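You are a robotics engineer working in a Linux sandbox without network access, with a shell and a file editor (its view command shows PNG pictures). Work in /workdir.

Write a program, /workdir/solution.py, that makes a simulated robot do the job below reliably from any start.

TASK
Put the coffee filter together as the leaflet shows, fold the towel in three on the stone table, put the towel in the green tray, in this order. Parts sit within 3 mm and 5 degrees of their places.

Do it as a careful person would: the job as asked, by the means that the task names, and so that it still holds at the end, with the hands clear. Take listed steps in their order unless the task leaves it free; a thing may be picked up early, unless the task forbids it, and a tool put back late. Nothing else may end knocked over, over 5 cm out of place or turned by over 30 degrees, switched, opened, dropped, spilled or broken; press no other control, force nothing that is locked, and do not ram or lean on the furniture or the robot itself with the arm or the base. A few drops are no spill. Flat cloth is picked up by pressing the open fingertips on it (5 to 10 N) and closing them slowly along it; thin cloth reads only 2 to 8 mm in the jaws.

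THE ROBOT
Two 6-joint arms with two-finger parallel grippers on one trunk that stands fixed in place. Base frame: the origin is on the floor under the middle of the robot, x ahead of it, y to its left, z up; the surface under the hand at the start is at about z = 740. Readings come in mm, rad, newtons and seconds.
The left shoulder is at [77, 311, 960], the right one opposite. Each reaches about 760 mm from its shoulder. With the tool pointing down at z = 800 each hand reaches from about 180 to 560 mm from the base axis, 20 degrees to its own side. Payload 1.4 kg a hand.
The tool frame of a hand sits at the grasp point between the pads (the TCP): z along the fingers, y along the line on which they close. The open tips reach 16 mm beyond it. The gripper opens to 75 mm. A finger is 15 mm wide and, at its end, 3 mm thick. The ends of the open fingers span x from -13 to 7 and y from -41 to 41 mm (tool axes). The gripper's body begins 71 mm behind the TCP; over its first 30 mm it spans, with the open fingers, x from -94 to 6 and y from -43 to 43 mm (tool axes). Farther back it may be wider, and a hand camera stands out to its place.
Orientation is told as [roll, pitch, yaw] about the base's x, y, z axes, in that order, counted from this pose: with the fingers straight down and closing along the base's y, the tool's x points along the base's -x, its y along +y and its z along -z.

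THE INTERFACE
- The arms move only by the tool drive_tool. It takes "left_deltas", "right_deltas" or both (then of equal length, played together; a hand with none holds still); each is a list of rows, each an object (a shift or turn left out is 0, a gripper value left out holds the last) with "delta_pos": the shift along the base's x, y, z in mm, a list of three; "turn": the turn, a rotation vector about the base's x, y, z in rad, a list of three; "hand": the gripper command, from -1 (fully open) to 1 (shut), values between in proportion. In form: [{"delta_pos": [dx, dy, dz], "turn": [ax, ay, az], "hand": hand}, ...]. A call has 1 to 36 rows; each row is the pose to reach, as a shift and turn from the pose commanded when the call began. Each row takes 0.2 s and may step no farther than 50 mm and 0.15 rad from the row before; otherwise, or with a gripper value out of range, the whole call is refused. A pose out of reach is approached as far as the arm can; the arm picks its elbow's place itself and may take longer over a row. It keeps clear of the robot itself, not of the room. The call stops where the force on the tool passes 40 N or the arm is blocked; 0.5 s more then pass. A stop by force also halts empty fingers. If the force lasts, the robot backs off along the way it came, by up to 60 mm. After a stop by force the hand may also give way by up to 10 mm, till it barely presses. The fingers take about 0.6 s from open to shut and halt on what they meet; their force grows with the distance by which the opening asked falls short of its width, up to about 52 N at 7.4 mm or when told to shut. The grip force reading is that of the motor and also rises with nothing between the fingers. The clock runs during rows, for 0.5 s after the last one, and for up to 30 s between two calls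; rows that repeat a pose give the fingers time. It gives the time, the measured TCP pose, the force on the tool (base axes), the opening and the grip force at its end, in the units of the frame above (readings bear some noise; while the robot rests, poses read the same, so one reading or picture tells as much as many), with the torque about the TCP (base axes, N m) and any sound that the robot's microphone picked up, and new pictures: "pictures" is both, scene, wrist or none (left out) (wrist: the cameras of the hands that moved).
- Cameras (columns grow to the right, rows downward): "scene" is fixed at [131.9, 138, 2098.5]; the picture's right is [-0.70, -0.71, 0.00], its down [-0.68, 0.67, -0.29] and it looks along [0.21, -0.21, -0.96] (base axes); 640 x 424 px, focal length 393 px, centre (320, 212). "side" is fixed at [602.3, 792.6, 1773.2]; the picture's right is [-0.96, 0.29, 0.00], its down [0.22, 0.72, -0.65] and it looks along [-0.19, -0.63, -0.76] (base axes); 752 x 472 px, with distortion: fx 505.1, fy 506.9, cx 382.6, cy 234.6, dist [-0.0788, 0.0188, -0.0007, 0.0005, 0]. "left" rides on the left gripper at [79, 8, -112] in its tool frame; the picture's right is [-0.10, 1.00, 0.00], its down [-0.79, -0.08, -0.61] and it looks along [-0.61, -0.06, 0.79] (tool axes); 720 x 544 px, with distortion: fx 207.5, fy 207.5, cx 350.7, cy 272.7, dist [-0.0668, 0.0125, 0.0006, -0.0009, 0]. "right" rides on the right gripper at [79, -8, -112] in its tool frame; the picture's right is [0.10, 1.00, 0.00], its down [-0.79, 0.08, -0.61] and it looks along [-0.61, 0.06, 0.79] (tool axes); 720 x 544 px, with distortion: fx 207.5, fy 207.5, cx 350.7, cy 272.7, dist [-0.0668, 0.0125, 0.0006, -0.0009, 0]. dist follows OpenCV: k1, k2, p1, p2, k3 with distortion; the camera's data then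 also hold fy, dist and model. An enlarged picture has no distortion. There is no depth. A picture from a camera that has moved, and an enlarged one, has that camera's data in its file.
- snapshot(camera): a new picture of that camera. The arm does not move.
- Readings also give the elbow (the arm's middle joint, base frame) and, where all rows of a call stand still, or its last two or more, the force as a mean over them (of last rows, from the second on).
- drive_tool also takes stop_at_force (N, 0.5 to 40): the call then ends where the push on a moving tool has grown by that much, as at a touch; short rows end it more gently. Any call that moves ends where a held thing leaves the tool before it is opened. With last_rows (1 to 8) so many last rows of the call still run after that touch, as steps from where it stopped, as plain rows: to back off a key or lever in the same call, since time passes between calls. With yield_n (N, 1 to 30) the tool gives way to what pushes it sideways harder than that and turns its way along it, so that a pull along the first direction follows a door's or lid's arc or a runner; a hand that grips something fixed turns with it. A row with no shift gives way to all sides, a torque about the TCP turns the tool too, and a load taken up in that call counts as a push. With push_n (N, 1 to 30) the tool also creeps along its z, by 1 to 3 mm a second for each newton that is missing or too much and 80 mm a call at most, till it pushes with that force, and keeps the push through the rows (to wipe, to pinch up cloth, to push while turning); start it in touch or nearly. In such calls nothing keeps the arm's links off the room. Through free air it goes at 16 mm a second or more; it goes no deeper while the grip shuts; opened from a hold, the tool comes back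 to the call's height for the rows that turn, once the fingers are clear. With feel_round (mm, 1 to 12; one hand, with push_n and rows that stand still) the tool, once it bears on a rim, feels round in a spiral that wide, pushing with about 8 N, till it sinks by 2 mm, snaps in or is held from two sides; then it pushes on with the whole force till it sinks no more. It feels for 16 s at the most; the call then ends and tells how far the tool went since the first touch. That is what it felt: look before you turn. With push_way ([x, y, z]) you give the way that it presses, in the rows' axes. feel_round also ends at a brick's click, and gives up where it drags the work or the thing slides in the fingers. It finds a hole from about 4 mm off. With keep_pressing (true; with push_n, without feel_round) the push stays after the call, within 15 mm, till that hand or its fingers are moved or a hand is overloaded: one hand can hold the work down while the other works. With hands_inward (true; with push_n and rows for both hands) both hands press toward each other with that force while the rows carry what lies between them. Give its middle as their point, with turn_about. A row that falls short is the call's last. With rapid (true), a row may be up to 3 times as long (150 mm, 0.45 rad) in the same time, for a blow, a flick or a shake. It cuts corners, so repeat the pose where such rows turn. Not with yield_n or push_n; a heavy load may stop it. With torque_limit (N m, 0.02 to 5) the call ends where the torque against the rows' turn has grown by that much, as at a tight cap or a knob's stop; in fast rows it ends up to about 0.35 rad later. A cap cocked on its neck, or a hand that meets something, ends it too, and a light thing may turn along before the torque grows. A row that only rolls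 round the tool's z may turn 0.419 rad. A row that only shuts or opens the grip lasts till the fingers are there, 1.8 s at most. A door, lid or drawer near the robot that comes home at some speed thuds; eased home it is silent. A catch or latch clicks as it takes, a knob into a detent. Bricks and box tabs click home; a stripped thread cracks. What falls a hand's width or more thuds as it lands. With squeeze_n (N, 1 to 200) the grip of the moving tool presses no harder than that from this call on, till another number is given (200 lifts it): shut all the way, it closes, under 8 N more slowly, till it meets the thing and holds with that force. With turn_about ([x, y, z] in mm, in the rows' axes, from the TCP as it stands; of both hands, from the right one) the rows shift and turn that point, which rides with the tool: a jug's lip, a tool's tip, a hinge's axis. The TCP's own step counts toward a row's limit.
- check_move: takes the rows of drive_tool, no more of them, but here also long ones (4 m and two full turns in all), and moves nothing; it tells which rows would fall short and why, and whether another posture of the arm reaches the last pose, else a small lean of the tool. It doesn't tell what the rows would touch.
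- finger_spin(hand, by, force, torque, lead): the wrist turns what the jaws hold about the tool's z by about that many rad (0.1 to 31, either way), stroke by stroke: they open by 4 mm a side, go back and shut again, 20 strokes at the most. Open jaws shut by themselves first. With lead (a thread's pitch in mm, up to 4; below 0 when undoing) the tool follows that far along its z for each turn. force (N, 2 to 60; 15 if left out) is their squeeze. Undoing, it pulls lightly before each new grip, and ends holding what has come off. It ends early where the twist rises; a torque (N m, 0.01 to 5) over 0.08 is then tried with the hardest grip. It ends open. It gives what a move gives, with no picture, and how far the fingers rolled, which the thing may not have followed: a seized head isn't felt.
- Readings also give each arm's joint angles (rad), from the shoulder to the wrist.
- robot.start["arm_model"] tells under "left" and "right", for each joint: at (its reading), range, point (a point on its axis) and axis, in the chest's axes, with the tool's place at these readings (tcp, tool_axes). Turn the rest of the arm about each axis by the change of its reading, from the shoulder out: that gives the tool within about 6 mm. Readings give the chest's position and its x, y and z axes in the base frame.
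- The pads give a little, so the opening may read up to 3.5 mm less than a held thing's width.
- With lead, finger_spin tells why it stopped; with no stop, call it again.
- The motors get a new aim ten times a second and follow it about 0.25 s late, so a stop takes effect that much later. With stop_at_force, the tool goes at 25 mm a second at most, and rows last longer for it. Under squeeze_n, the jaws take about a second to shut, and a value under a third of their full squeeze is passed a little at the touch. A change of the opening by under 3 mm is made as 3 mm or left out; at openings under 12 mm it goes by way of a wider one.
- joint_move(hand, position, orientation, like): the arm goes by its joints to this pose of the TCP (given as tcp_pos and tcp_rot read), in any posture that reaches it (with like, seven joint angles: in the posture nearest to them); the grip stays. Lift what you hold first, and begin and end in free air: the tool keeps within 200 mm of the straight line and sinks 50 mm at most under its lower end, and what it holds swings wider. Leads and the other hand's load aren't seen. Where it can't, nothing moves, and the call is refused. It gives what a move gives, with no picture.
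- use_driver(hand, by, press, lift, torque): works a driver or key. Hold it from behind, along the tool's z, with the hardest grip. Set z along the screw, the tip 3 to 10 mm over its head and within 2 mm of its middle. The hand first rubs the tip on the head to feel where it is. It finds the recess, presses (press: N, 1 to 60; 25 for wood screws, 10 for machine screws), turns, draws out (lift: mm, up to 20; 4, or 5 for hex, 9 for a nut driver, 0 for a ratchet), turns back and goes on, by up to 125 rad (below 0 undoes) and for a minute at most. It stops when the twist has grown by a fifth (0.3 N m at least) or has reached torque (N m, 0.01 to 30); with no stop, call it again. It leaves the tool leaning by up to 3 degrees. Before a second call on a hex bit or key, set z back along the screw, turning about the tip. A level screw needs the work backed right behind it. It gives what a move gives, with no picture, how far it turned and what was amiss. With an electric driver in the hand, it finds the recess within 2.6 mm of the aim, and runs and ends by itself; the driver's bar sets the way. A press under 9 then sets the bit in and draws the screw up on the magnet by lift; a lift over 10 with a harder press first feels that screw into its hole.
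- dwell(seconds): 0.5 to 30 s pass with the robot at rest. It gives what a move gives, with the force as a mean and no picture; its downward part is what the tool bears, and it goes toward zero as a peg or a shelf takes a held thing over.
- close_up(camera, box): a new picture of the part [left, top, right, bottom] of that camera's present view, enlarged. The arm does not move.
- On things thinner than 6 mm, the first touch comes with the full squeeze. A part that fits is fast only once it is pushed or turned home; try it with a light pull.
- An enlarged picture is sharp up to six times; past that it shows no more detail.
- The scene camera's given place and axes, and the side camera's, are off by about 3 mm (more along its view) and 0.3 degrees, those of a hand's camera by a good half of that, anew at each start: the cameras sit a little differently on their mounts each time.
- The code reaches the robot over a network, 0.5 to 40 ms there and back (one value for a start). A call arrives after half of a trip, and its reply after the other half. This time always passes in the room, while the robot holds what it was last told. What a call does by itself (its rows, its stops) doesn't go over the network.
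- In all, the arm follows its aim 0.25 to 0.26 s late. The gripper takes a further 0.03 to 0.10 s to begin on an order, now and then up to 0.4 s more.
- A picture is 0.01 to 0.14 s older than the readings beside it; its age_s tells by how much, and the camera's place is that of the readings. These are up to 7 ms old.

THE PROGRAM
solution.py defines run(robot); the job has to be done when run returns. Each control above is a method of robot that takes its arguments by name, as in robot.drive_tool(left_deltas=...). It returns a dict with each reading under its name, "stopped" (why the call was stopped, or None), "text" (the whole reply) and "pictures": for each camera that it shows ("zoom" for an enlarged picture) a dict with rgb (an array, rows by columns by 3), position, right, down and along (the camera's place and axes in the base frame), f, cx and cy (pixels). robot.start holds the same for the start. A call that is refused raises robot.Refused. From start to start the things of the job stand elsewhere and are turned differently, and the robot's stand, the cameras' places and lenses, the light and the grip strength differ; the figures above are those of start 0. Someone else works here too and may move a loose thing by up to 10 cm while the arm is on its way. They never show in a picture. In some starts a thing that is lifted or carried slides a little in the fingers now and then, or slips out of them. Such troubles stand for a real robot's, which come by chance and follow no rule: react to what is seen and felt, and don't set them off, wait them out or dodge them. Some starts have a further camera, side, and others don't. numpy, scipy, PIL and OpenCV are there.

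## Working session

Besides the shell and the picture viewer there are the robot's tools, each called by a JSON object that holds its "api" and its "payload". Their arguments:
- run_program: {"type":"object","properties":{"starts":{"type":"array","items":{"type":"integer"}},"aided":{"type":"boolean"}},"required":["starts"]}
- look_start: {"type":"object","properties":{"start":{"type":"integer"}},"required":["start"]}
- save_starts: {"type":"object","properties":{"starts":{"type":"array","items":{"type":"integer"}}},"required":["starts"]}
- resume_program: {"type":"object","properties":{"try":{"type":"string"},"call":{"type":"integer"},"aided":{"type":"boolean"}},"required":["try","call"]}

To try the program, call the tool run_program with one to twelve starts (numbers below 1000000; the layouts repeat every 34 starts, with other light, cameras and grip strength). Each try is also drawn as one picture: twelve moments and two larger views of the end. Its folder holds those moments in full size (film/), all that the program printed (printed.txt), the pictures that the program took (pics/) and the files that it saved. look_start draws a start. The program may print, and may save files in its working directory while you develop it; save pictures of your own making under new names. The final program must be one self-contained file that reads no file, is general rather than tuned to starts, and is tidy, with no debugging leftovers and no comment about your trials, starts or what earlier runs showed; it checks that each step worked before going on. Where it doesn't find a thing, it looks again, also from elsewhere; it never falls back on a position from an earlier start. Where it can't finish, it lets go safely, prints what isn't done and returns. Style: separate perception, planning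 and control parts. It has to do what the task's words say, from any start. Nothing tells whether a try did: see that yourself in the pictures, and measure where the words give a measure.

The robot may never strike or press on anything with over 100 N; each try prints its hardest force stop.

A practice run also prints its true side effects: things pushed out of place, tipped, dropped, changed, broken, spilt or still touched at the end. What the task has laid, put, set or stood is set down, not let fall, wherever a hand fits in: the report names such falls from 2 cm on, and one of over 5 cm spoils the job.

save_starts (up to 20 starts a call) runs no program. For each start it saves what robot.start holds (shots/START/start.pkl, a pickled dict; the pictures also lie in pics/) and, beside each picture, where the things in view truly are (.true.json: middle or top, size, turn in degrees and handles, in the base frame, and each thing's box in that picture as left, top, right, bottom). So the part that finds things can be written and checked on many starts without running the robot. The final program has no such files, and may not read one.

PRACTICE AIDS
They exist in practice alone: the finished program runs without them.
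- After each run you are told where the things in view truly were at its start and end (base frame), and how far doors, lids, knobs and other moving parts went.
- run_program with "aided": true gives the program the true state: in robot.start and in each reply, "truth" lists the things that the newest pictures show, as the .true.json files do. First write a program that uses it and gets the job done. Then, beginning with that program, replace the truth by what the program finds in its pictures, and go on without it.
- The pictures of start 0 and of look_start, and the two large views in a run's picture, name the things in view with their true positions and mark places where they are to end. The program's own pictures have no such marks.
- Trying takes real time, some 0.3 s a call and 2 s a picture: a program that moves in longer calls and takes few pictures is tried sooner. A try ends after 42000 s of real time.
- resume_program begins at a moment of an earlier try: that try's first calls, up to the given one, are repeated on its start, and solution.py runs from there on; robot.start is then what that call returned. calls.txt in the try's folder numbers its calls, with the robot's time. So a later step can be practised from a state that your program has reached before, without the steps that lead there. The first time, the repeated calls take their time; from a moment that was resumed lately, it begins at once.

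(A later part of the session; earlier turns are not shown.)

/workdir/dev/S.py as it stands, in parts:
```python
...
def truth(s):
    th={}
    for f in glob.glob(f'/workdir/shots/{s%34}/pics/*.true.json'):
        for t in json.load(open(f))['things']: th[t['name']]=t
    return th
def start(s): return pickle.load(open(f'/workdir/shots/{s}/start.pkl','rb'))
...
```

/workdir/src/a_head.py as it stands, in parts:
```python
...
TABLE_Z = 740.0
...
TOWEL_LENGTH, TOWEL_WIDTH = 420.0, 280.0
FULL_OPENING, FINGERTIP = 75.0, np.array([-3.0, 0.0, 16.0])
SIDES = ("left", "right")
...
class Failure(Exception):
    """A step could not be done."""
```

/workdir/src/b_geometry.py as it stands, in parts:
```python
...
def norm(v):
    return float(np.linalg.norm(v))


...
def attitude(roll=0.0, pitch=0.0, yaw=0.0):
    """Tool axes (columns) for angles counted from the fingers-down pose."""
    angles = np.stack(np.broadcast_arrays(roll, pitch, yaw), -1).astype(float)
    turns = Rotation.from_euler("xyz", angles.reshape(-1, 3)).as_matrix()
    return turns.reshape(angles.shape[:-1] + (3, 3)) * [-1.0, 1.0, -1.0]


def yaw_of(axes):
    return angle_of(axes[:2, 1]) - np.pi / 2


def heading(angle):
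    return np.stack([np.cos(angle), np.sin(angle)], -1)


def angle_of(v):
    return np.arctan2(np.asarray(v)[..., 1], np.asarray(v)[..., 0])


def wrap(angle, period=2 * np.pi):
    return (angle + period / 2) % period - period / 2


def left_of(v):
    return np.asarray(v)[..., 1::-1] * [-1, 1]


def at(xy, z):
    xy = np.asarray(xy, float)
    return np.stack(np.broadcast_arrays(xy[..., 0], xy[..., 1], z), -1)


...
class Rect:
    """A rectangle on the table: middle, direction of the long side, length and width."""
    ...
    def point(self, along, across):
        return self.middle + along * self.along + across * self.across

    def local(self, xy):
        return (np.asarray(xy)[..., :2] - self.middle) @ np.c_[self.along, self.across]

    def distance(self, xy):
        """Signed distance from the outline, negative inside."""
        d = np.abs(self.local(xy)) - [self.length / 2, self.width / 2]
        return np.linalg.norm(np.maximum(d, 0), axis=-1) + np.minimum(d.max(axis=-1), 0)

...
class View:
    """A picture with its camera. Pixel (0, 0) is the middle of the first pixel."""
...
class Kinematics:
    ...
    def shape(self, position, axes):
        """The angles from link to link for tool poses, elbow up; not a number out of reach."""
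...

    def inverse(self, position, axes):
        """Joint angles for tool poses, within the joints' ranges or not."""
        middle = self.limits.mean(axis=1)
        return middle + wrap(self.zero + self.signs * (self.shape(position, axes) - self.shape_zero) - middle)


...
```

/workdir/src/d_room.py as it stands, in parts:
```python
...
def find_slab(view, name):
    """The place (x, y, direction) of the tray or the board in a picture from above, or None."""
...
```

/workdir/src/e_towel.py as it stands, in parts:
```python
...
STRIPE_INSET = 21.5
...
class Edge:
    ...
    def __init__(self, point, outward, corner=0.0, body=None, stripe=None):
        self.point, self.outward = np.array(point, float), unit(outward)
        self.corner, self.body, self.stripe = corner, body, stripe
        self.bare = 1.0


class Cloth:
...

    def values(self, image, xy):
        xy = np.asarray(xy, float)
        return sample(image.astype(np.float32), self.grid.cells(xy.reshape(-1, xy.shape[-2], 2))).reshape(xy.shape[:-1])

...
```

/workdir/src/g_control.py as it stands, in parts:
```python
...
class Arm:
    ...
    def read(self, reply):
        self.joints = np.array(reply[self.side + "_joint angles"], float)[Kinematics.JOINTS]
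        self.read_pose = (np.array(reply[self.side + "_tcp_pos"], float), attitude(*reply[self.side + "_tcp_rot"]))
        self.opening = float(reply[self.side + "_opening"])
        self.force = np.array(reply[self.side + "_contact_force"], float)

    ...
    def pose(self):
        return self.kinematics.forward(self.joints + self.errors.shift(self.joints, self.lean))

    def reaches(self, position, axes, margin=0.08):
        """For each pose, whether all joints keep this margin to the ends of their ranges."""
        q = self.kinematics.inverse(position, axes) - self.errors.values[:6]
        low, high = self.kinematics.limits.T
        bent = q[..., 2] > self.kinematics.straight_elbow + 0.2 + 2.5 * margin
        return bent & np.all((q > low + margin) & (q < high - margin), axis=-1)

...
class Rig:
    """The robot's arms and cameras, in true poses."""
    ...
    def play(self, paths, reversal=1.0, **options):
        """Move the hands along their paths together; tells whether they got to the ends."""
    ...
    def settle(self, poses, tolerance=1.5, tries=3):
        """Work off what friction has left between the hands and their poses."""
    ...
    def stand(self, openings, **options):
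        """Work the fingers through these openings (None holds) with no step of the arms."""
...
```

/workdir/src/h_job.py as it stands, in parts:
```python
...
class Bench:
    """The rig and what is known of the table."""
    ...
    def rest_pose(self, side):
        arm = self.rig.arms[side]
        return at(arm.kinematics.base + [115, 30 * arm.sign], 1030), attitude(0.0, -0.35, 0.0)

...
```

View /workdir/dev/m.png

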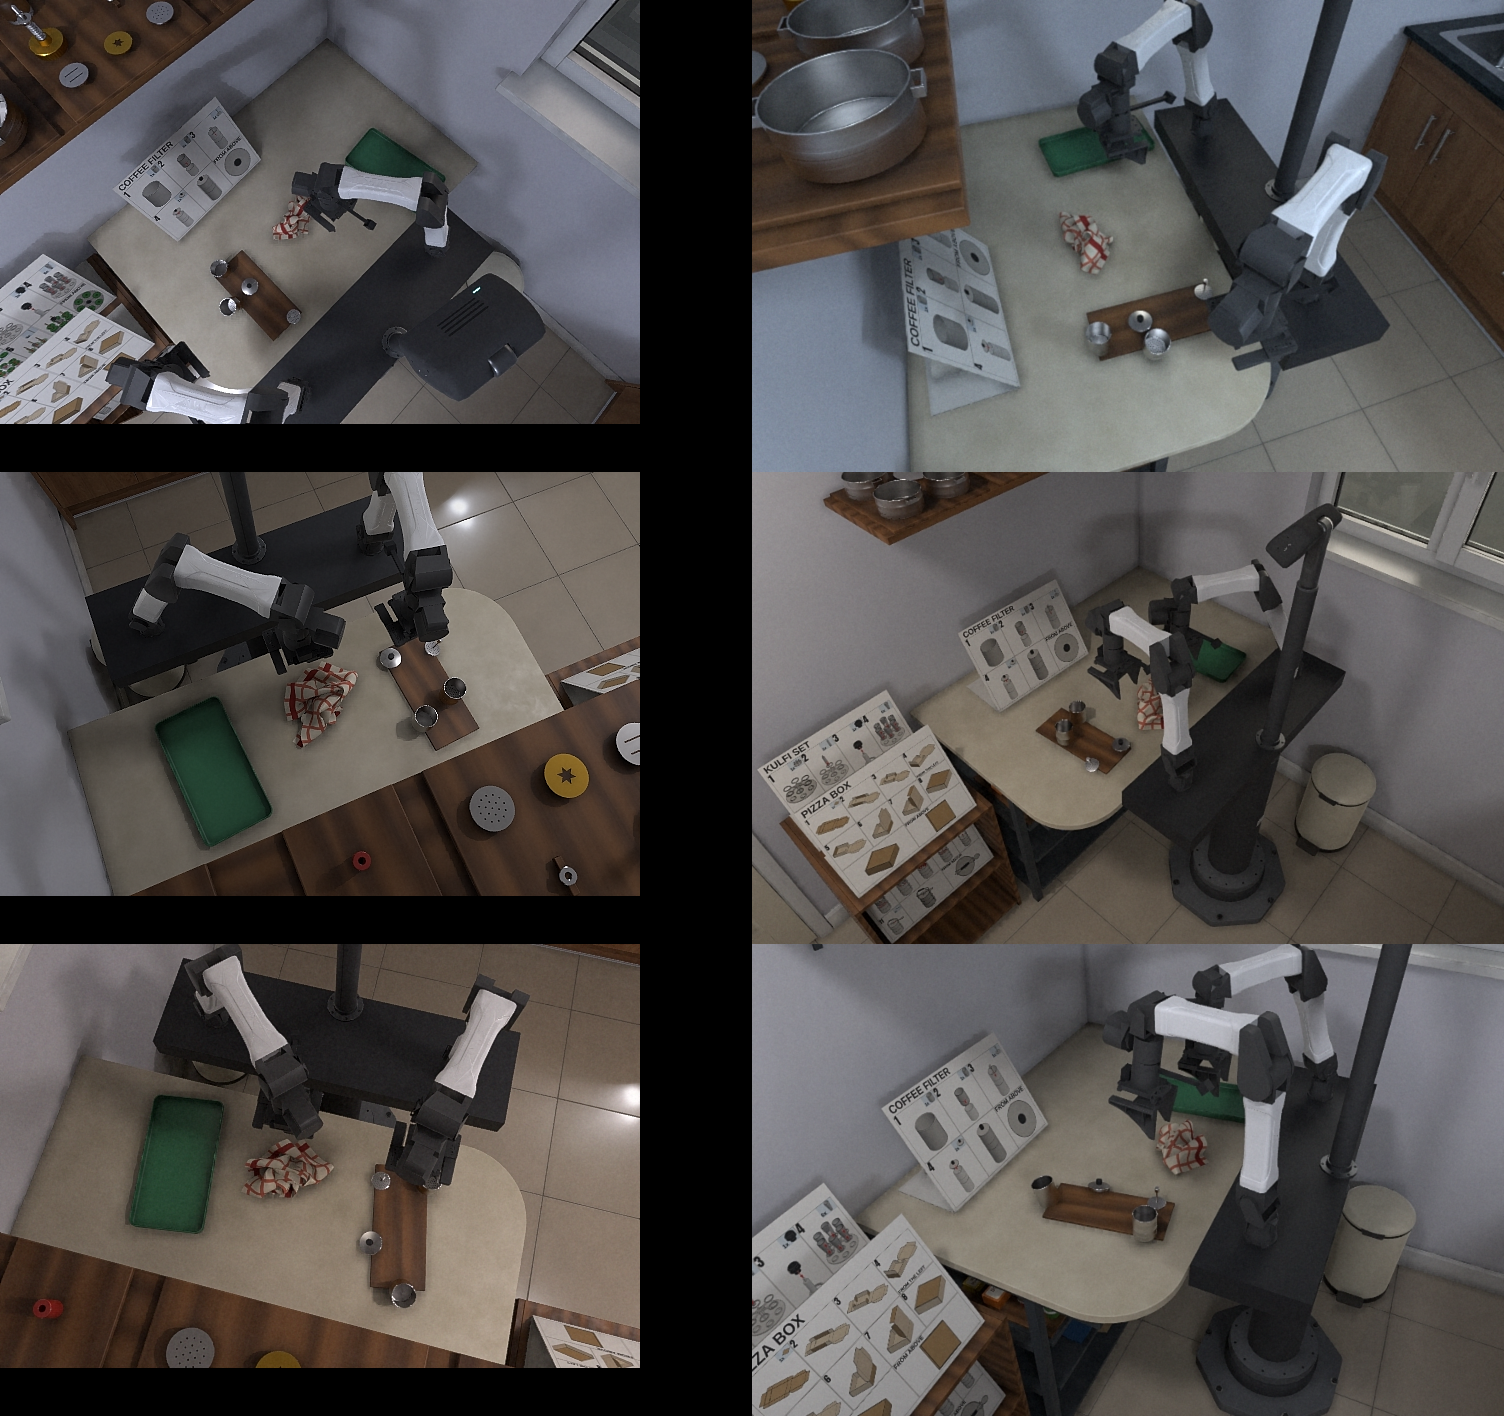

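```bash
cd /workdir && python3 - <<'P'
s=open('src/b_geometry.py').read()
s=s.replace('''    def inverse(self, position, axes):''','''    def forearm(self, position, axes):
        """Points along the forearm for tool poses."""
        swing, shoulder, elbow = np.moveaxis(self.shape(position, axes)[..., :3, None], -2, 0)
        along = self.links[1] * np.array([0.0, 0.25, 0.5, 0.75])
        out = self.shoulder[0] + self.links[0] * np.sin(shoulder) + along * np.sin(shoulder + elbow)
        up = self.shoulder[1] + self.links[0] * np.cos(shoulder) + along * np.cos(shoulder + elbow)
        return at(self.base + out[..., None] * heading(swing), up)

    def inverse(self, position, axes):''')
s=s.replace('''        return self.middle + along * self.along + across * self.across
''','''        return self.middle + np.multiply.outer(along, self.along) + np.multiply.outer(across, self.across)
''')
open('src/b_geometry.py','w').write(s)
P
cat > src/f_plan.py <<'E'


# ======================================================================== planning: ways for the hands

HAND_BALLS = np.array([(-3, 0, 5), (-25, 0, -30), (-42, 0, -114), (79, 0, -112), (-44, 0, -150), (-44, 0, -200),
                       (-44, 0, -240)], float)
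BALL_RADII = np.array([30, 35, 65, 28, 42, 45, 45, 40, 40, 40, 40], float)
TRAVEL_Z = 935.0


def arm_balls(arm, position, axes):
    """The middles of the balls that cover the hand, its camera and the forearm."""
    hand = position[..., None, :] + np.swapaxes(axes @ HAND_BALLS.T, -1, -2)
    return np.concatenate([hand, arm.kinematics.forearm(position, axes)], axis=-2)


def outside(*excesses):
    """The distance from a box, given by how far a point lies beyond each of its faces."""
    excess = np.array(np.broadcast_arrays(*excesses))
    return np.linalg.norm(np.maximum(excess, 0), axis=0) + np.minimum(excess.max(axis=0), 0)


class Room:
    """The space on and over the table. The tray and the board stand side by side along its front edge."""

    def __init__(self, tray, board, posts=()):
        self.tray, self.board, self.posts = tray, board, list(posts)
        frame = Rect((tray.middle + board.middle) / 2, angle_of(board.middle - tray.middle) - np.pi / 2, 0, 0)
        self.table = Rect(frame.point(65, 0), frame.angle, 500, norm(board.middle - tray.middle) + 500)

    def floor_space(self, xy):
        """How far points on the table are from its bounds and from all that stands on it."""
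        gaps = [-self.table.distance(xy), self.tray.distance(xy), self.board.distance(xy)]
        gaps += [np.linalg.norm(np.asarray(xy)[..., :2] - post[:2], axis=-1) - post[2] for post in self.posts]
        return np.min(gaps, axis=0)

    def ball_space(self, arm, balls):
        """The least gap between an arm's balls and the table, leaflet, walls, own stand and posts."""
        x, y, z = np.moveaxis(balls, -1, 0)
        along, across = np.moveaxis(self.table.local(balls), -1, 0)
        gaps = [z - TABLE_Z + 1000 * (np.arange(len(BALL_RADII)) < 2), 470 - along, outside(265 - along, z - 1020),
                across + self.table.width / 2 + 15, outside(x - 150, abs(y) - 420, z - 850)]
        for px, py, radius, top in self.posts + [(*arm.kinematics.base, 40.0, 1000.0)]:
            gaps.append(outside(np.hypot(x - px, y - py) - radius, z - top))
        return np.min(np.min(gaps, axis=0) - BALL_RADII, axis=-1)


def stance(xy, z, yaw, roll=0.0):
    """Where the fingertips are, and how the hand is turned and rolled; its tilt is left to the planner."""
    return np.array([xy[0], xy[1], z, yaw, roll], float)


class Route:
    """Tool poses that take the fingertips of one or both hands, in step, through their stances."""

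    TILTS = np.arange(-0.5, 1.31, 0.05)
    MARGIN = 14.0

    def __init__(self, room, arms, ways, step=45.0):
        self.room, self.arms = room, arms
        rows, first_tilts = {}, {}
        for side in ways:
            position, axes = arms[side].aim
            roll, pitch, yaw = Rotation.from_matrix(axes * [-1, 1, -1]).as_euler("xyz")
            rows[side], first_tilts[side] = [np.r_[position + axes @ FINGERTIP, yaw, roll]], -pitch
        for goals, size in zip(zip(*ways.values()), np.broadcast_to(step, len(next(iter(ways.values()))))):
            moves = [goal - rows[side][-1] for side, goal in zip(ways, goals)]
            count = int(np.ceil(max(max(norm(move[:3]) / size, norm(move[3:]) / 0.12, 0.5) for move in moves)))
            for side, move in zip(ways, moves):
                rows[side] += [rows[side][-1] + move * (i + 1) / count for i in range(count)]
        self.poses, self.tilts, self.lack = {}, {}, 0.0
        for side in ways:
            self.choose_tilts(side, np.array(rows[side][1:]), first_tilts[side])
        left, right = (arm_balls(arms[side], *self.poses.get(side, arms[side].aim)) for side in SIDES)
        gaps = np.linalg.norm(left[..., None, :] - right[..., None, :, :], axis=-1) - BALL_RADII - BALL_RADII[:, None]
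        self.lack = max(self.lack, self.MARGIN + 3 - np.nanmin(gaps))

    def choose_tilts(self, side, stances, first):
        """The least and smoothest outward tilts with which the arm reaches the stances and keeps clear."""
        arm = self.arms[side]
        axes = attitude(stances[:, 4:], -self.TILTS, stances[:, 3:4])
        positions = stances[:, None, :3] - axes @ FINGERTIP
        lack = np.nan_to_num(np.maximum(self.MARGIN - self.room.ball_space(arm, arm_balls(arm, positions, axes)), 0))
        lack += 3.0 * ~arm.reaches(positions, axes) + 100.0 * ~arm.reaches(positions, axes, 0.0)
        change = 25 * (self.TILTS[:, None] - self.TILTS) ** 2
        total, links = 25 * (self.TILTS - first) ** 2, []
        for cost in 10 * lack + abs(self.TILTS):
            links.append(np.argmin(total + change, axis=1))
            total = np.min(total + change, axis=1) + cost
        chosen = [int(total.argmin())]
        for link in links[:0:-1]:
            chosen.insert(0, link[chosen[0]])
        index = np.arange(len(stances)), np.array(chosen)
        self.poses[side], self.tilts[side] = (positions[index], axes[index]), self.TILTS[chosen]
        self.lack = max(self.lack, float(lack[index].max()))

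    def paths(self, opening=None):
        return {side: [(p, r, opening) for p, r in zip(*poses)] for side, poses in self.poses.items()}
E
cd dev && python3 - <<'P'
from S import *
# feasibility of lanes in all layouts
class R0:
    def __init__(s,st): s.start=st
def setup(s):
    T=truth(s); st=start(s); rig=Rig(R0(st)); B=Bench(rig)
    sc=View(st['pictures']['scene'])
    def slab(n,tn):
        if tn in T: return np.r_[T[tn]['centre'][:2],np.radians(T[tn]['yaw']+90)]
        return find_slab(sc,n)
    B.slabs={'tray':slab('tray','green tray'),'board':slab('board','coffee filter board')}
    for h in SIDES: rig.arms[h].aim=B.rest_pose(h)
    return T,rig,B
for s in range(34):
    T,rig,B=setup(s)
    if any(v is None for v in B.slabs.values()): print(s,'none'); continue
    room=Room(B.slab('tray'),B.slab('board'))
    t=room.table; o=np.arange(-250,250,5.); al=np.arange(-150,200,20.)
    sp=np.array([room.floor_space(t.point(al,np.full(len(al),k))).min() for k in o]); k=o[sp.argmax()]
    def ok(a,z,w):
        ways={h:[stance(t.point(a,k+rig.arms[h].sign*w/2),zz,t.angle) for zz in (max(z,935),z)] for h in SIDES}
        return Route(room,rig.arms,ways).lack<=0
    t0=time.time(); out=[]
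    for w in (250,360):
      for z in (742,1190):
        g=[a for a in range(-240,260,20) if ok(a,z,w)]
        out.append((min(g)+65,max(g)+65) if g else None)
    print(s,t.point(-65,k).round(),round(np.degrees(t.angle)),int(sp.max()),out,'cup',t.local(np.array(T['plain filter cup']['centre'])).round()+[65,-k] if 'plain filter cup' in T else None,round(time.time()-t0,1))
P
```

```text
0 [ 353. -264.] -2 60 [(-155, 125), None, (-155, 185), (-75, 85)] cup [140. 506.] 0.9
1 [ 364. -183.] 2 60 [(-155, 225), (-55, 125), (-155, 265), (-75, 205)] cup [123. 465.] 0.8
2 [ 392. -222.] -2 60 [(-175, 145), (-95, 25), (-175, 185), (-135, 125)] cup [160. 507.] 0.8
3 [409. -17.] 1 60 [(-175, 265), (-135, 225), (-175, 285), (-135, 265)] cup [127. 273.] 0.8
4 [ 402. -212.] -3 60 [(-175, 145), (-135, 45), (-175, 185), (-135, 125)] cup [147. 497.] 0.9
5 [ 426. -210.] 3 60 [(-175, 125), None, (-175, 185), (-115, 105)] cup [116. 428.] 0.8
6 [ 440. -119.] -2 60 [(-175, 185), (-175, 125), (-175, 205), (-175, 165)] cup [ 75. 369.] 0.8
7 [411. -28.] 1 60 [(-175, 265), (-135, 225), (-175, 285), (-135, 245)] cup [125. 370.] 0.7
8 [ 424. -132.] -2 60 [(-175, 185), (-155, 125), (-175, 225), (-155, 165)] cup [155. 429.] 0.8
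9 [ 448. -197.] 2 60 [(-175, 125), (-135, 5), (-175, 165), (-155, 105)] cup [123. 491.] 0.9
10 [381.  59.] 1 60 [(-175, 265), (-115, 225), (-175, 285), (-115, 265)] cup [132. 159.] 0.8
11 [ 378. -103.] -1 60 [(-175, 245), (-115, 205), (-175, 285), (-115, 245)] cup [150. 258.] 0.8
12 [350. -48.] -4 60 [(-135, 285), (-75, 265), (-135, 285), (-75, 285)] cup [130. 321.] 0.8
13 [439. -10.] 2 60 [(-175, 245), (-155, 205), (-175, 245), (-175, 225)] cup [163. 332.] 0.7
14 [ 186. -323.] -48 60 [None, None, (25, 85), None] cup [-117.  291.] 1.0
15 [421. -84.] -3 60 [(-175, 205), (-155, 165), (-175, 245), (-175, 205)] cup [113. 318.] 0.8
16 [ 415. -149.] -2 60 [(-175, 185), (-155, 125), (-175, 205), (-155, 165)] cup [162. 343.] 1.1
17 [ 375. -290.] 0 60 [(-75, 65), None, (-175, 145), None] cup [159. 454.] 0.8
18 [375. -46.] -2 60 [(-175, 285), (-115, 245), (-175, 285), (-115, 265)] cup [137. 351.] 0.7
19 [ 372. -229.] 3 60 [(-175, 165), None, (-175, 225), (-55, 145)] cup [-106.  421.] 0.8
20 [ 420. -136.] 2 60 [(-175, 205), (-135, 145), (-175, 245), (-135, 185)] cup [ 64. 437.] 0.8
21 [425.  29.] -1 60 [(-175, 245), (-135, 205), (-175, 265), (-135, 245)] cup [ 73. 321.] 0.8
22 [424. -90.] -1 60 [(-175, 205), (-155, 165), (-175, 245), (-155, 205)] cup [120. 319.] 0.8
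23 [376. -33.] -4 60 [(-175, 285), (-95, 245), (-175, 285), (-95, 265)] cup [160. 275.] 0.8
24 [375. -56.] 1 60 [(-175, 285), (-95, 245), (-175, 285), (-115, 265)] cup [145. 367.] 1.2
25 [ 401. -164.] 1 60 [(-175, 185), (-115, 125), (-175, 225), (-115, 185)] cup [121. 468.] 1.3
26 [ 399. -149.] -5 60 [(-175, 185), (-135, 125), (-175, 225), (-155, 185)] cup [ 44. 347.] 0.9
27 [ 430. -174.] 0 60 [(-175, 145), (-155, 85), (-175, 185), (-155, 145)] cup [131. 480.] 0.8
28 [ 414. -124.] 1 60 [(-155, 205), (-135, 145), (-175, 245), (-135, 205)] cup [122. 409.] 0.9
29 [378. -86.] -1 60 [(-175, 265), (-115, 225), (-175, 285), (-115, 245)] cup [-70. 226.] 1.1
30 [423. -73.] 0 60 [(-175, 225), (-155, 185), (-175, 245), (-155, 205)] cup [151. 451.] 0.8
31 [ 409. -176.] -2 60 [(-175, 165), (-135, 105), (-175, 205), (-155, 145)] cup [151. 389.] 0.8
32 [ 288. -378.] -49 60 [None, None, (-35, -15), None] cup [135. 451.] 1.1
33 [372. 218.] -1 60 [(-175, 165), (-15, 25), (-175, 225), (-75, 145)] cup [141. 180.] 0.9
```

```bash
cd /workdir && python3 - <<'P'
s=open('src/f_plan.py').read()
s=s.replace('''count = int(np.ceil(max(max(norm(move[:3]) / size, norm(move[3:]) / 0.12, 0.5) for move in moves)))''','''count = int(np.ceil(max(max(norm(move[:3]) / size, 375 * norm(move[3:]) / size, 0.5) for move in moves)))''')
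s=s.replace('''            self.choose_tilts(side, np.array(rows[side][1:]), first_tilts[side])''','''            self.choose_tilts(side, np.array(rows[side][1:]), first_tilts[side], 1000 / np.max(step))''')
s=s.replace("def choose_tilts(self, side, stances, first):","def choose_tilts(self, side, stances, first, stiffness):")
s=s.replace("change = 25 * (","change = stiffness * (").replace("total, links = 25 * (","total, links = stiffness * (")
s=s.replace('''    """Tool poses that take the fingertips of one or both hands, in step, through their stances."""
''','''    """Tool poses that take the fingertips of one or both hands, in step, through their stances.

    lack is the most by which a pose falls short of room or reach. With an endless step only the
    stances themselves are judged.
    """
''')
open('src/f_plan.py','w').write(s)
P
cat > src/fb_plan_towel.py <<'E'


# ======================================================================== planning: the towel

HANG_Z = TABLE_Z + TOWEL_LENGTH + 30
THIRD = TOWEL_LENGTH / 3


class Pinch:
    """A pinch at the towel's outline: the outer finger lands beside the cloth, the inner one on it."""

    GAP, BITE, ROLL, INSET = 10.0, 32.0, 0.04, 14.0

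    def __init__(self, edge, yaw):
        self.edge, self.yaw = edge, yaw
        self.bite = self.BITE + (0 if edge.flat else 8)
        self.width = self.GAP + self.bite
        self.xy = edge.point - edge.outward * (self.bite - self.GAP) / 2
        self.roll = 0.0
        if edge.flat:
            self.xy = self.xy - edge.body * (STRIPE_INSET - self.INSET)
            self.roll = -self.ROLL * np.sign(edge.outward @ left_of(heading(yaw)))

    def at(self, z):
        return stance(self.xy, z, self.yaw, self.roll)

    def way(self):
        return [self.at(z) for z in (TRAVEL_Z, TABLE_Z + 45, TABLE_Z + 10)]


class TowelPlanner:
    """Chooses where to take the towel, and the lane between tray and board along which it is laid."""

    def __init__(self, room, arms):
        self.room, self.arms = room, arms
        self.missed = []
        self.lane = self.find_lane()

    def fits(self, ways, step=np.inf):
        return Route(self.room, self.arms, ways, step).lack <= 0

    def abreast(self, along, z, span, lane=None, sides=SIDES):
        """The stances of the hands side by side over the lane."""
        lane = lane or self.lane
        return {side: stance(lane.point(along, self.arms[side].sign * span / 2), z, lane.angle) for side in sides}

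    @staticmethod
    def ways(steps):
        return {side: [step[side] for step in steps] for side in steps[0]}

    def find_lane(self):
        """The roomiest strip for the towel; its middle is where the far edge is to lie."""
        table, lanes = self.room.table, []
        along = np.arange(-2 * THIRD - 20, 21, 20.0)
        for far, aside, turn in itertools.product(range(45, 130, 20), range(-150, 151, 10), (0, -0.08, 0.08)):
            lane = Rect(table.point(far, aside), table.angle + turn, 0, 0)
            points = lane.point(along, 0 * along)
            lane.width = 2 * min(self.room.tray.distance(points).min(), self.room.board.distance(points).min())
            if lane.width > TOWEL_WIDTH + 20:
                lanes.append((min(lane.width, 400) - 0.25 * abs(lane.middle[1]) - 200 * abs(turn) - 0.3 * abs(far - 85),
                              lane))
        span = TOWEL_WIDTH - 2 * Pinch.BITE
        for _, lane in sorted(lanes, key=lambda entry: -entry[0])[:150]:
            if self.fits(self.ways([self.abreast(*step, lane) for step in (
                    (30, HANG_Z, span), (10, TABLE_Z, span + 40), (-2 * THIRD, TABLE_Z, span))])):
                return lane
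        return None

    def pinches(self, side, edge):
        """The pinches that this hand can make at an edge, the easiest first."""
        arm, found = self.arms[side], []
        bearing = arm.kinematics.bearing(edge.point)
        for slant, flip in itertools.product((0,) if edge.flat else (0, -0.5, 0.5), (0, np.pi)):
            pinch = Pinch(edge, bearing + wrap(angle_of(edge.outward) - np.pi / 2 + slant + flip - bearing))
            fingers = pinch.xy + np.outer([-1, 1], left_of(heading(pinch.yaw))) * (pinch.width / 2 + 5)
            if abs(pinch.yaw - bearing) < 2.0 and self.room.floor_space(fingers).min() > 8:
                route = Route(self.room, self.arms, {side: [pinch.at(TABLE_Z)]}, np.inf)
                if route.lack <= 0:
                    found.append((route.tilts[side][-1] + abs(slant) + 0.3 * abs(pinch.yaw - self.lane.angle), pinch))
        return [pinch for _, pinch in sorted(found, key=lambda entry: entry[0])]

    def gather(self, pinches, span):
        """Ways from the pinches up and round, till the hands stand abreast over the lane."""
        middle = np.mean([pinch.xy for pinch in pinches.values()], axis=0)
        goal = self.lane.point(np.clip(self.lane.local(middle)[0], -120, -20), 0)
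        apart = pinches["left"].xy - pinches["right"].xy if len(pinches) == 2 else 1e-3 * self.lane.across
        turn = wrap(self.lane.angle + np.pi / 2 - angle_of(apart))
        ways = {side: [pinch.at(TABLE_Z + 70)] for side, pinch in pinches.items()}
        for u, z in ((0.1, 170), (0.4, 220), (0.7, 250), (1.0, 270)):
            half = heading(angle_of(apart) + u * turn) * (norm(apart) + u * (span - norm(apart))) / 2
            for side, pinch in pinches.items():
                ways[side].append(stance(middle + u * (goal - middle) + self.arms[side].sign * half, TABLE_Z + z,
                                         pinch.yaw + u * (self.lane.angle - pinch.yaw), (1 - u) * pinch.roll))
        return ways

    def widest_span(self):
        return min(self.lane.width - 50, 400.0)

    def first_span(self, pinches):
        if len(pinches) == 1:
            return 0.0
        return float(np.clip(norm(pinches["left"].xy - pinches["right"].xy) - 30, 195, self.widest_span()))

    def grasp(self, edges, span=None):
        """Pinches at one or two edges from which the towel can be lifted over the lane, or None."""
        for sides in itertools.permutations(SIDES, len(edges)):
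            for choice in itertools.islice(itertools.product(*map(self.pinches, sides, edges)), 4):
                pinches = dict(zip(sides, choice))
                lift = self.gather(pinches, span or self.first_span(pinches))
                if self.fits({side: pinch.way() + lift[side] for side, pinch in pinches.items()}, 60.0):
                    return pinches
        return None

    def worth(self, edge):
        """How much is likely to be gained by holding the towel at this edge."""
        value = 0.5 if edge.stripe is None else (0.6 + 0.9 * edge.flat + 0.3 * max(edge.corner, 0)) * edge.bare
        return value - sum(norm(edge.point - point) < 25 for point in self.missed)

    def spreading_grasp(self, cloth):
        """The pinches that promise to open the towel most."""
        edges = [edge for edge in cloth.ends if edge.bare > 0.5]
        edges += [tip for tip in cloth.tips if all(norm(tip.point - edge.point) > 30 for edge in edges)]
        choices = [(self.worth(edge) - 0.3, [edge]) for edge in edges]
        for a, b in itertools.combinations(edges, 2):
            apart = norm(a.point - b.point)
            if apart > 200:
                one_hem = a.partner is b and a.stripe > 250
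                choices.append((self.worth(a) + self.worth(b) + 2 * one_hem + min(apart, 300) / 200 - 1, [a, b]))
        grasps = (self.grasp(edges) for _, edges in sorted(choices, key=lambda entry: -entry[0]))
        return next(filter(None, grasps), None)

    def spreading_ways(self, sides, span):
        """Ways that let the towel hang free far out and then lay it down toward the robot."""
        def feasible(z, alongs):
            return next((a for a in alongs if self.fits(self.ways([self.abreast(a, z, span, sides=sides)]))), alongs[-1])

        far = feasible(HANG_Z, range(90, -61, -15))
        near = feasible(TABLE_Z + 10, [a for a in range(-360, -150, 15)
                                       if self.room.table.distance(self.lane.point(a, 0)) < -10])
        steps = ((far, HANG_Z), (far - 50, HANG_Z - 15), (near, HANG_Z - 0.95 * (far - 50 - near) - 15),
                 (near, TABLE_Z + 20))
        return self.ways([self.abreast(along, z, span, sides=sides) for along, z in steps])
E
python3 - <<'P'
s=open('/workdir/src/e_towel.py').read()
s=s.replace('''        self.bare = 1.0
''','''        self.bare, self.partner = 1.0, None

    @property
    def flat(self):
        """Whether this is a corner of the towel that lies flat."""
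        return self.corner > 0.58
''')
s=s.replace('''    def values(self, image, xy):''','''    def hems(self):
        """The short edges that show whole with both corners flat, each as its left and right corner.

        Left and right are as seen from the cloth's side.
        """
        return [(a, a.partner) for a in self.ends
                if a.flat and a.partner.flat and abs(a.stripe - TOWEL_WIDTH) < 22
                and a.body @ left_of(a.outward) > 0 > a.partner.body @ left_of(a.partner.outward)]

    def box(self):
        """The smallest rectangle round the towel."""
        middle, size, angle = cv2.minAreaRect(self.points.astype(np.float32))
        return Rect(middle, np.radians(angle) + np.pi / 2 * (size[1] > size[0]), max(size), min(size))

    def values(self, image, xy):''')
open('/workdir/src/e_towel.py','w').write(s)
P
cat > src/k_cloth.py <<'E'


# ======================================================================== control: cloth

class ClothHands:
    """Pinching and carrying cloth."""

    def __init__(self, bench):
        self.bench, self.rig, self.arms = bench, bench.rig, bench.rig.arms

    def tip(self, side):
        position, axes = self.arms[side].pose
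        return position + axes @ FINGERTIP

    def holding(self, sides):
        return [side for side in sides if self.arms[side].opening > 0.6]

    def carry(self, ways, step=40.0, openings=None, **options):
        """Follow the ways, also after the cloth has slipped; tells whether the hands got to the ends."""
        route = Route(self.bench.room, self.arms, ways, step)
        if route.lack > Route.MARGIN:
            raise Failure("there is no clear way for the hands")
        paths = route.paths(openings)
        for _ in range(4):
            if self.rig.play(paths, **options):
                return True
            if self.rig.stopped or not self.rig.cut_short:
                break
            gaps = sum(np.linalg.norm([p for p, _, _ in path] - self.arms[side].pose[0], axis=1)
                       for side, path in paths.items())
            paths = {side: path[int(gaps.argmin()):] for side, path in paths.items()}
        return False

    def close(self, pinches, push=7.0, squeeze=15.0):
        """Press the open fingertips down and close them slowly along the cloth."""
        self.rig.settle({side: self.arms[side].aim for side in pinches}, 2.0, 1)
        widths = {side: [pinch.width] * 3 + list(np.linspace(pinch.width, 0, 8)[1:]) for side, pinch in pinches.items()}
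        for _ in range(4):
            self.rig.stand(widths, push_n=push, push_way=[0, 0, -1], squeeze_n=squeeze)
            if not self.rig.cut_short:
                break
            widths = {side: [0.0, 0.0] for side in pinches}

    def pinch(self, pinches):
        """Make the pinches; gives the hands that then hold cloth."""
        if self.carry({side: pinch.way() for side, pinch in pinches.items()}, (45.0, 40.0, 14.0),
                      {side: pinch.width for side, pinch in pinches.items()}):
            self.close(pinches)
        return self.holding(pinches)

    def let_go(self, sides, width=45.0):
        self.rig.stand({side: [width] * 2 for side in sides})
        self.carry({side: [stance(self.tip(side), z, yaw_of(self.arms[side].aim[1]))
                           for z in (self.tip(side)[2] + 25, max(TRAVEL_Z, self.tip(side)[2] + 30))]
                    for side in sides}, (15.0, 45.0))
E
python3 - <<'P'
s=open('/workdir/src/f_plan.py').read()
s=s.replace('''    def paths(self, opening=None):
        return {side: [(p, r, opening) for p, r in zip(*poses)] for side, poses in self.poses.items()}''','''    def paths(self, openings=None):
        return {side: [(p, r, openings and openings[side]) for p, r in zip(*poses)]
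                for side, poses in self.poses.items()}''')
open('/workdir/src/f_plan.py','w').write(s)
P
cat > dev/off.py <<'E'
from S import *
class R0:
    def __init__(s,st): s.start=st
def setup(s):
    T=truth(s); st=start(s); rig=Rig(R0(st)); B=Bench(rig)
    sc=View(st['pictures']['scene'])
    def slab(n,tn):
        if tn in T: return np.r_[T[tn]['centre'][:2],np.radians(T[tn]['yaw']+90)]
        return find_slab(sc,n)
    B.slabs={'tray':slab('tray','green tray'),'board':slab('board','coffee filter board')}
    for h in SIDES: rig.arms[h].aim=B.rest_pose(h)
    posts=[(*T[n]['centre'][:2],32.,895. if 'cup' in n else 825.) for n in T if 'filter' in n and 'board' not in n]
    B.room=Room(B.slab('tray'),B.slab('board'),posts)
    return T,rig,B,sc
E
cd dev && python3 - <<'P'
from off import *
for s in range(34):
    T,rig,B,sc=setup(s); t0=time.time(); P=TowelPlanner(B.room,rig.arms); L=P.lane
    if L is None: print(s,'no lane'); continue
    out=[]
    for sides,span in ((SIDES,220),(SIDES,P.widest_span()),(('right',),0)):
        w=P.spreading_ways(sides,span); a=L.local(np.array(w['right'])); out.append((int(a[0,0]),int(a[-1,0]),int(Route(B.room,rig.arms,w).lack)))
    print(s,L.middle.round(),round(np.degrees(L.angle-B.room.table.angle)),int(L.width),out,round(time.time()-t0,1))
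P
```

```text
0 [511. -70.] 0 399 [(90, -315, 0), (90, -225, 0), (90, -315, 0)] 0.1
1 [510. -34.] 0 407 [(90, -315, 0), (90, -195, 0), (90, -315, 0)] 0.2
2 [548. -32.] 0 412 [(74, -314, 0), (89, -314, 0), (44, -315, 0)] 0.1
3 [559. -13.] 0 415 [(74, -315, 0), (89, -164, 28), (30, -314, 0)] 0.2
4 [565.   4.] 0 409 [(74, -315, 0), (89, -195, 0), (-15, -315, 0)] 0.1
5 [ 531. -110.] 0 434 [(30, -284, 0), (90, -285, 0), (90, -284, 0)] 0.2
6 [594.  11.] 0 390 [(45, -315, 0), (75, -195, 0), (-45, -315, 0)] 0.1
7 [539. 104.] 0 402 [(30, -300, 0), (75, -165, 51), (-59, -300, 103)] 0.2
8 [578. -12.] 5 370 [(59, -315, 0), (74, -164, 0), (14, -315, 0)] 0.2
9 [592. -22.] 0 410 [(45, -315, 0), (75, -255, 0), (0, -315, 0)] 0.1
10 [532. -94.] 0 427 [(45, -315, 0), (90, -315, 0), (89, -315, 0)] 0.1
11 [528. -81.] 0 420 [(59, -315, 0), (90, -315, 0), (90, -314, 0)] 0.1
12 [506.  37.] 0 376 [(90, -299, 0), (90, -299, 0), (0, -315, 0)] 0.1
13 [587.  41.] 0 409 [(30, -315, 0), (59, -285, 0), (-60, -315, 0)] 0.1
14 no lane
15 [595.  -2.] 0 413 [(45, -330, 0), (60, -330, 0), (-29, -330, 0)] 0.2
16 [568. -75.] 0 403 [(30, -315, 0), (59, -180, 0), (60, -315, 0)] 0.2
17 [ 525. -110.] 0 409 [(45, -315, 0), (90, -225, 0), (90, -315, 0)] 0.2
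18 [508.  60.] 0 343 [(89, -300, 0), (90, -165, 18), (-30, -300, 0)] 0.2
19 [512.  -7.] 0 416 [(89, -285, 0), (89, -165, 0), (60, -315, 0)] 0.1
20 [564.  -0.] 0 376 [(74, -315, 0), (90, -165, 33), (14, -315, 0)] 0.1
21 [556.  91.] 0 355 [(30, -300, 0), (60, -164, 23), (-60, -300, 103)] 0.2
22 [615.  -3.] 0 359 [(30, -315, 0), (45, -254, 0), (-45, -360, 0)] 0.2
23 [490.  24.] -5 386 [(90, -285, 0), (89, -240, 0), (14, -285, 0)] 0.2
24 [524.  -0.] 0 402 [(90, -315, 0), (90, -165, 19), (44, -314, 0)] 0.1
25 [550. -53.] 0 398 [(59, -314, 0), (89, -314, 0), (59, -314, 0)] 0.1
26 [559. -37.] 0 415 [(59, -300, 0), (89, -165, 27), (30, -314, 0)] 0.2
27 [580. -24.] 5 395 [(44, -315, 0), (74, -254, 0), (14, -315, 0)] 0.1
28 [562.  23.] 0 414 [(75, -315, 0), (90, -315, 0), (-14, -315, 0)] 0.1
29 [528. -83.] 0 414 [(59, -315, 0), (90, -165, 10), (90, -315, 0)] 0.1
30 [574.  31.] 0 406 [(45, -315, 0), (90, -315, 0), (-45, -315, 0)] 0.1
31 [564. -31.] 0 408 [(60, -315, 0), (89, -315, 0), (30, -315, 0)] 0.2
32 no lane
33 [519. 100.] 0 407 [(59, -315, 0), (90, -195, 0), (-60, -315, 103)] 0.1
```

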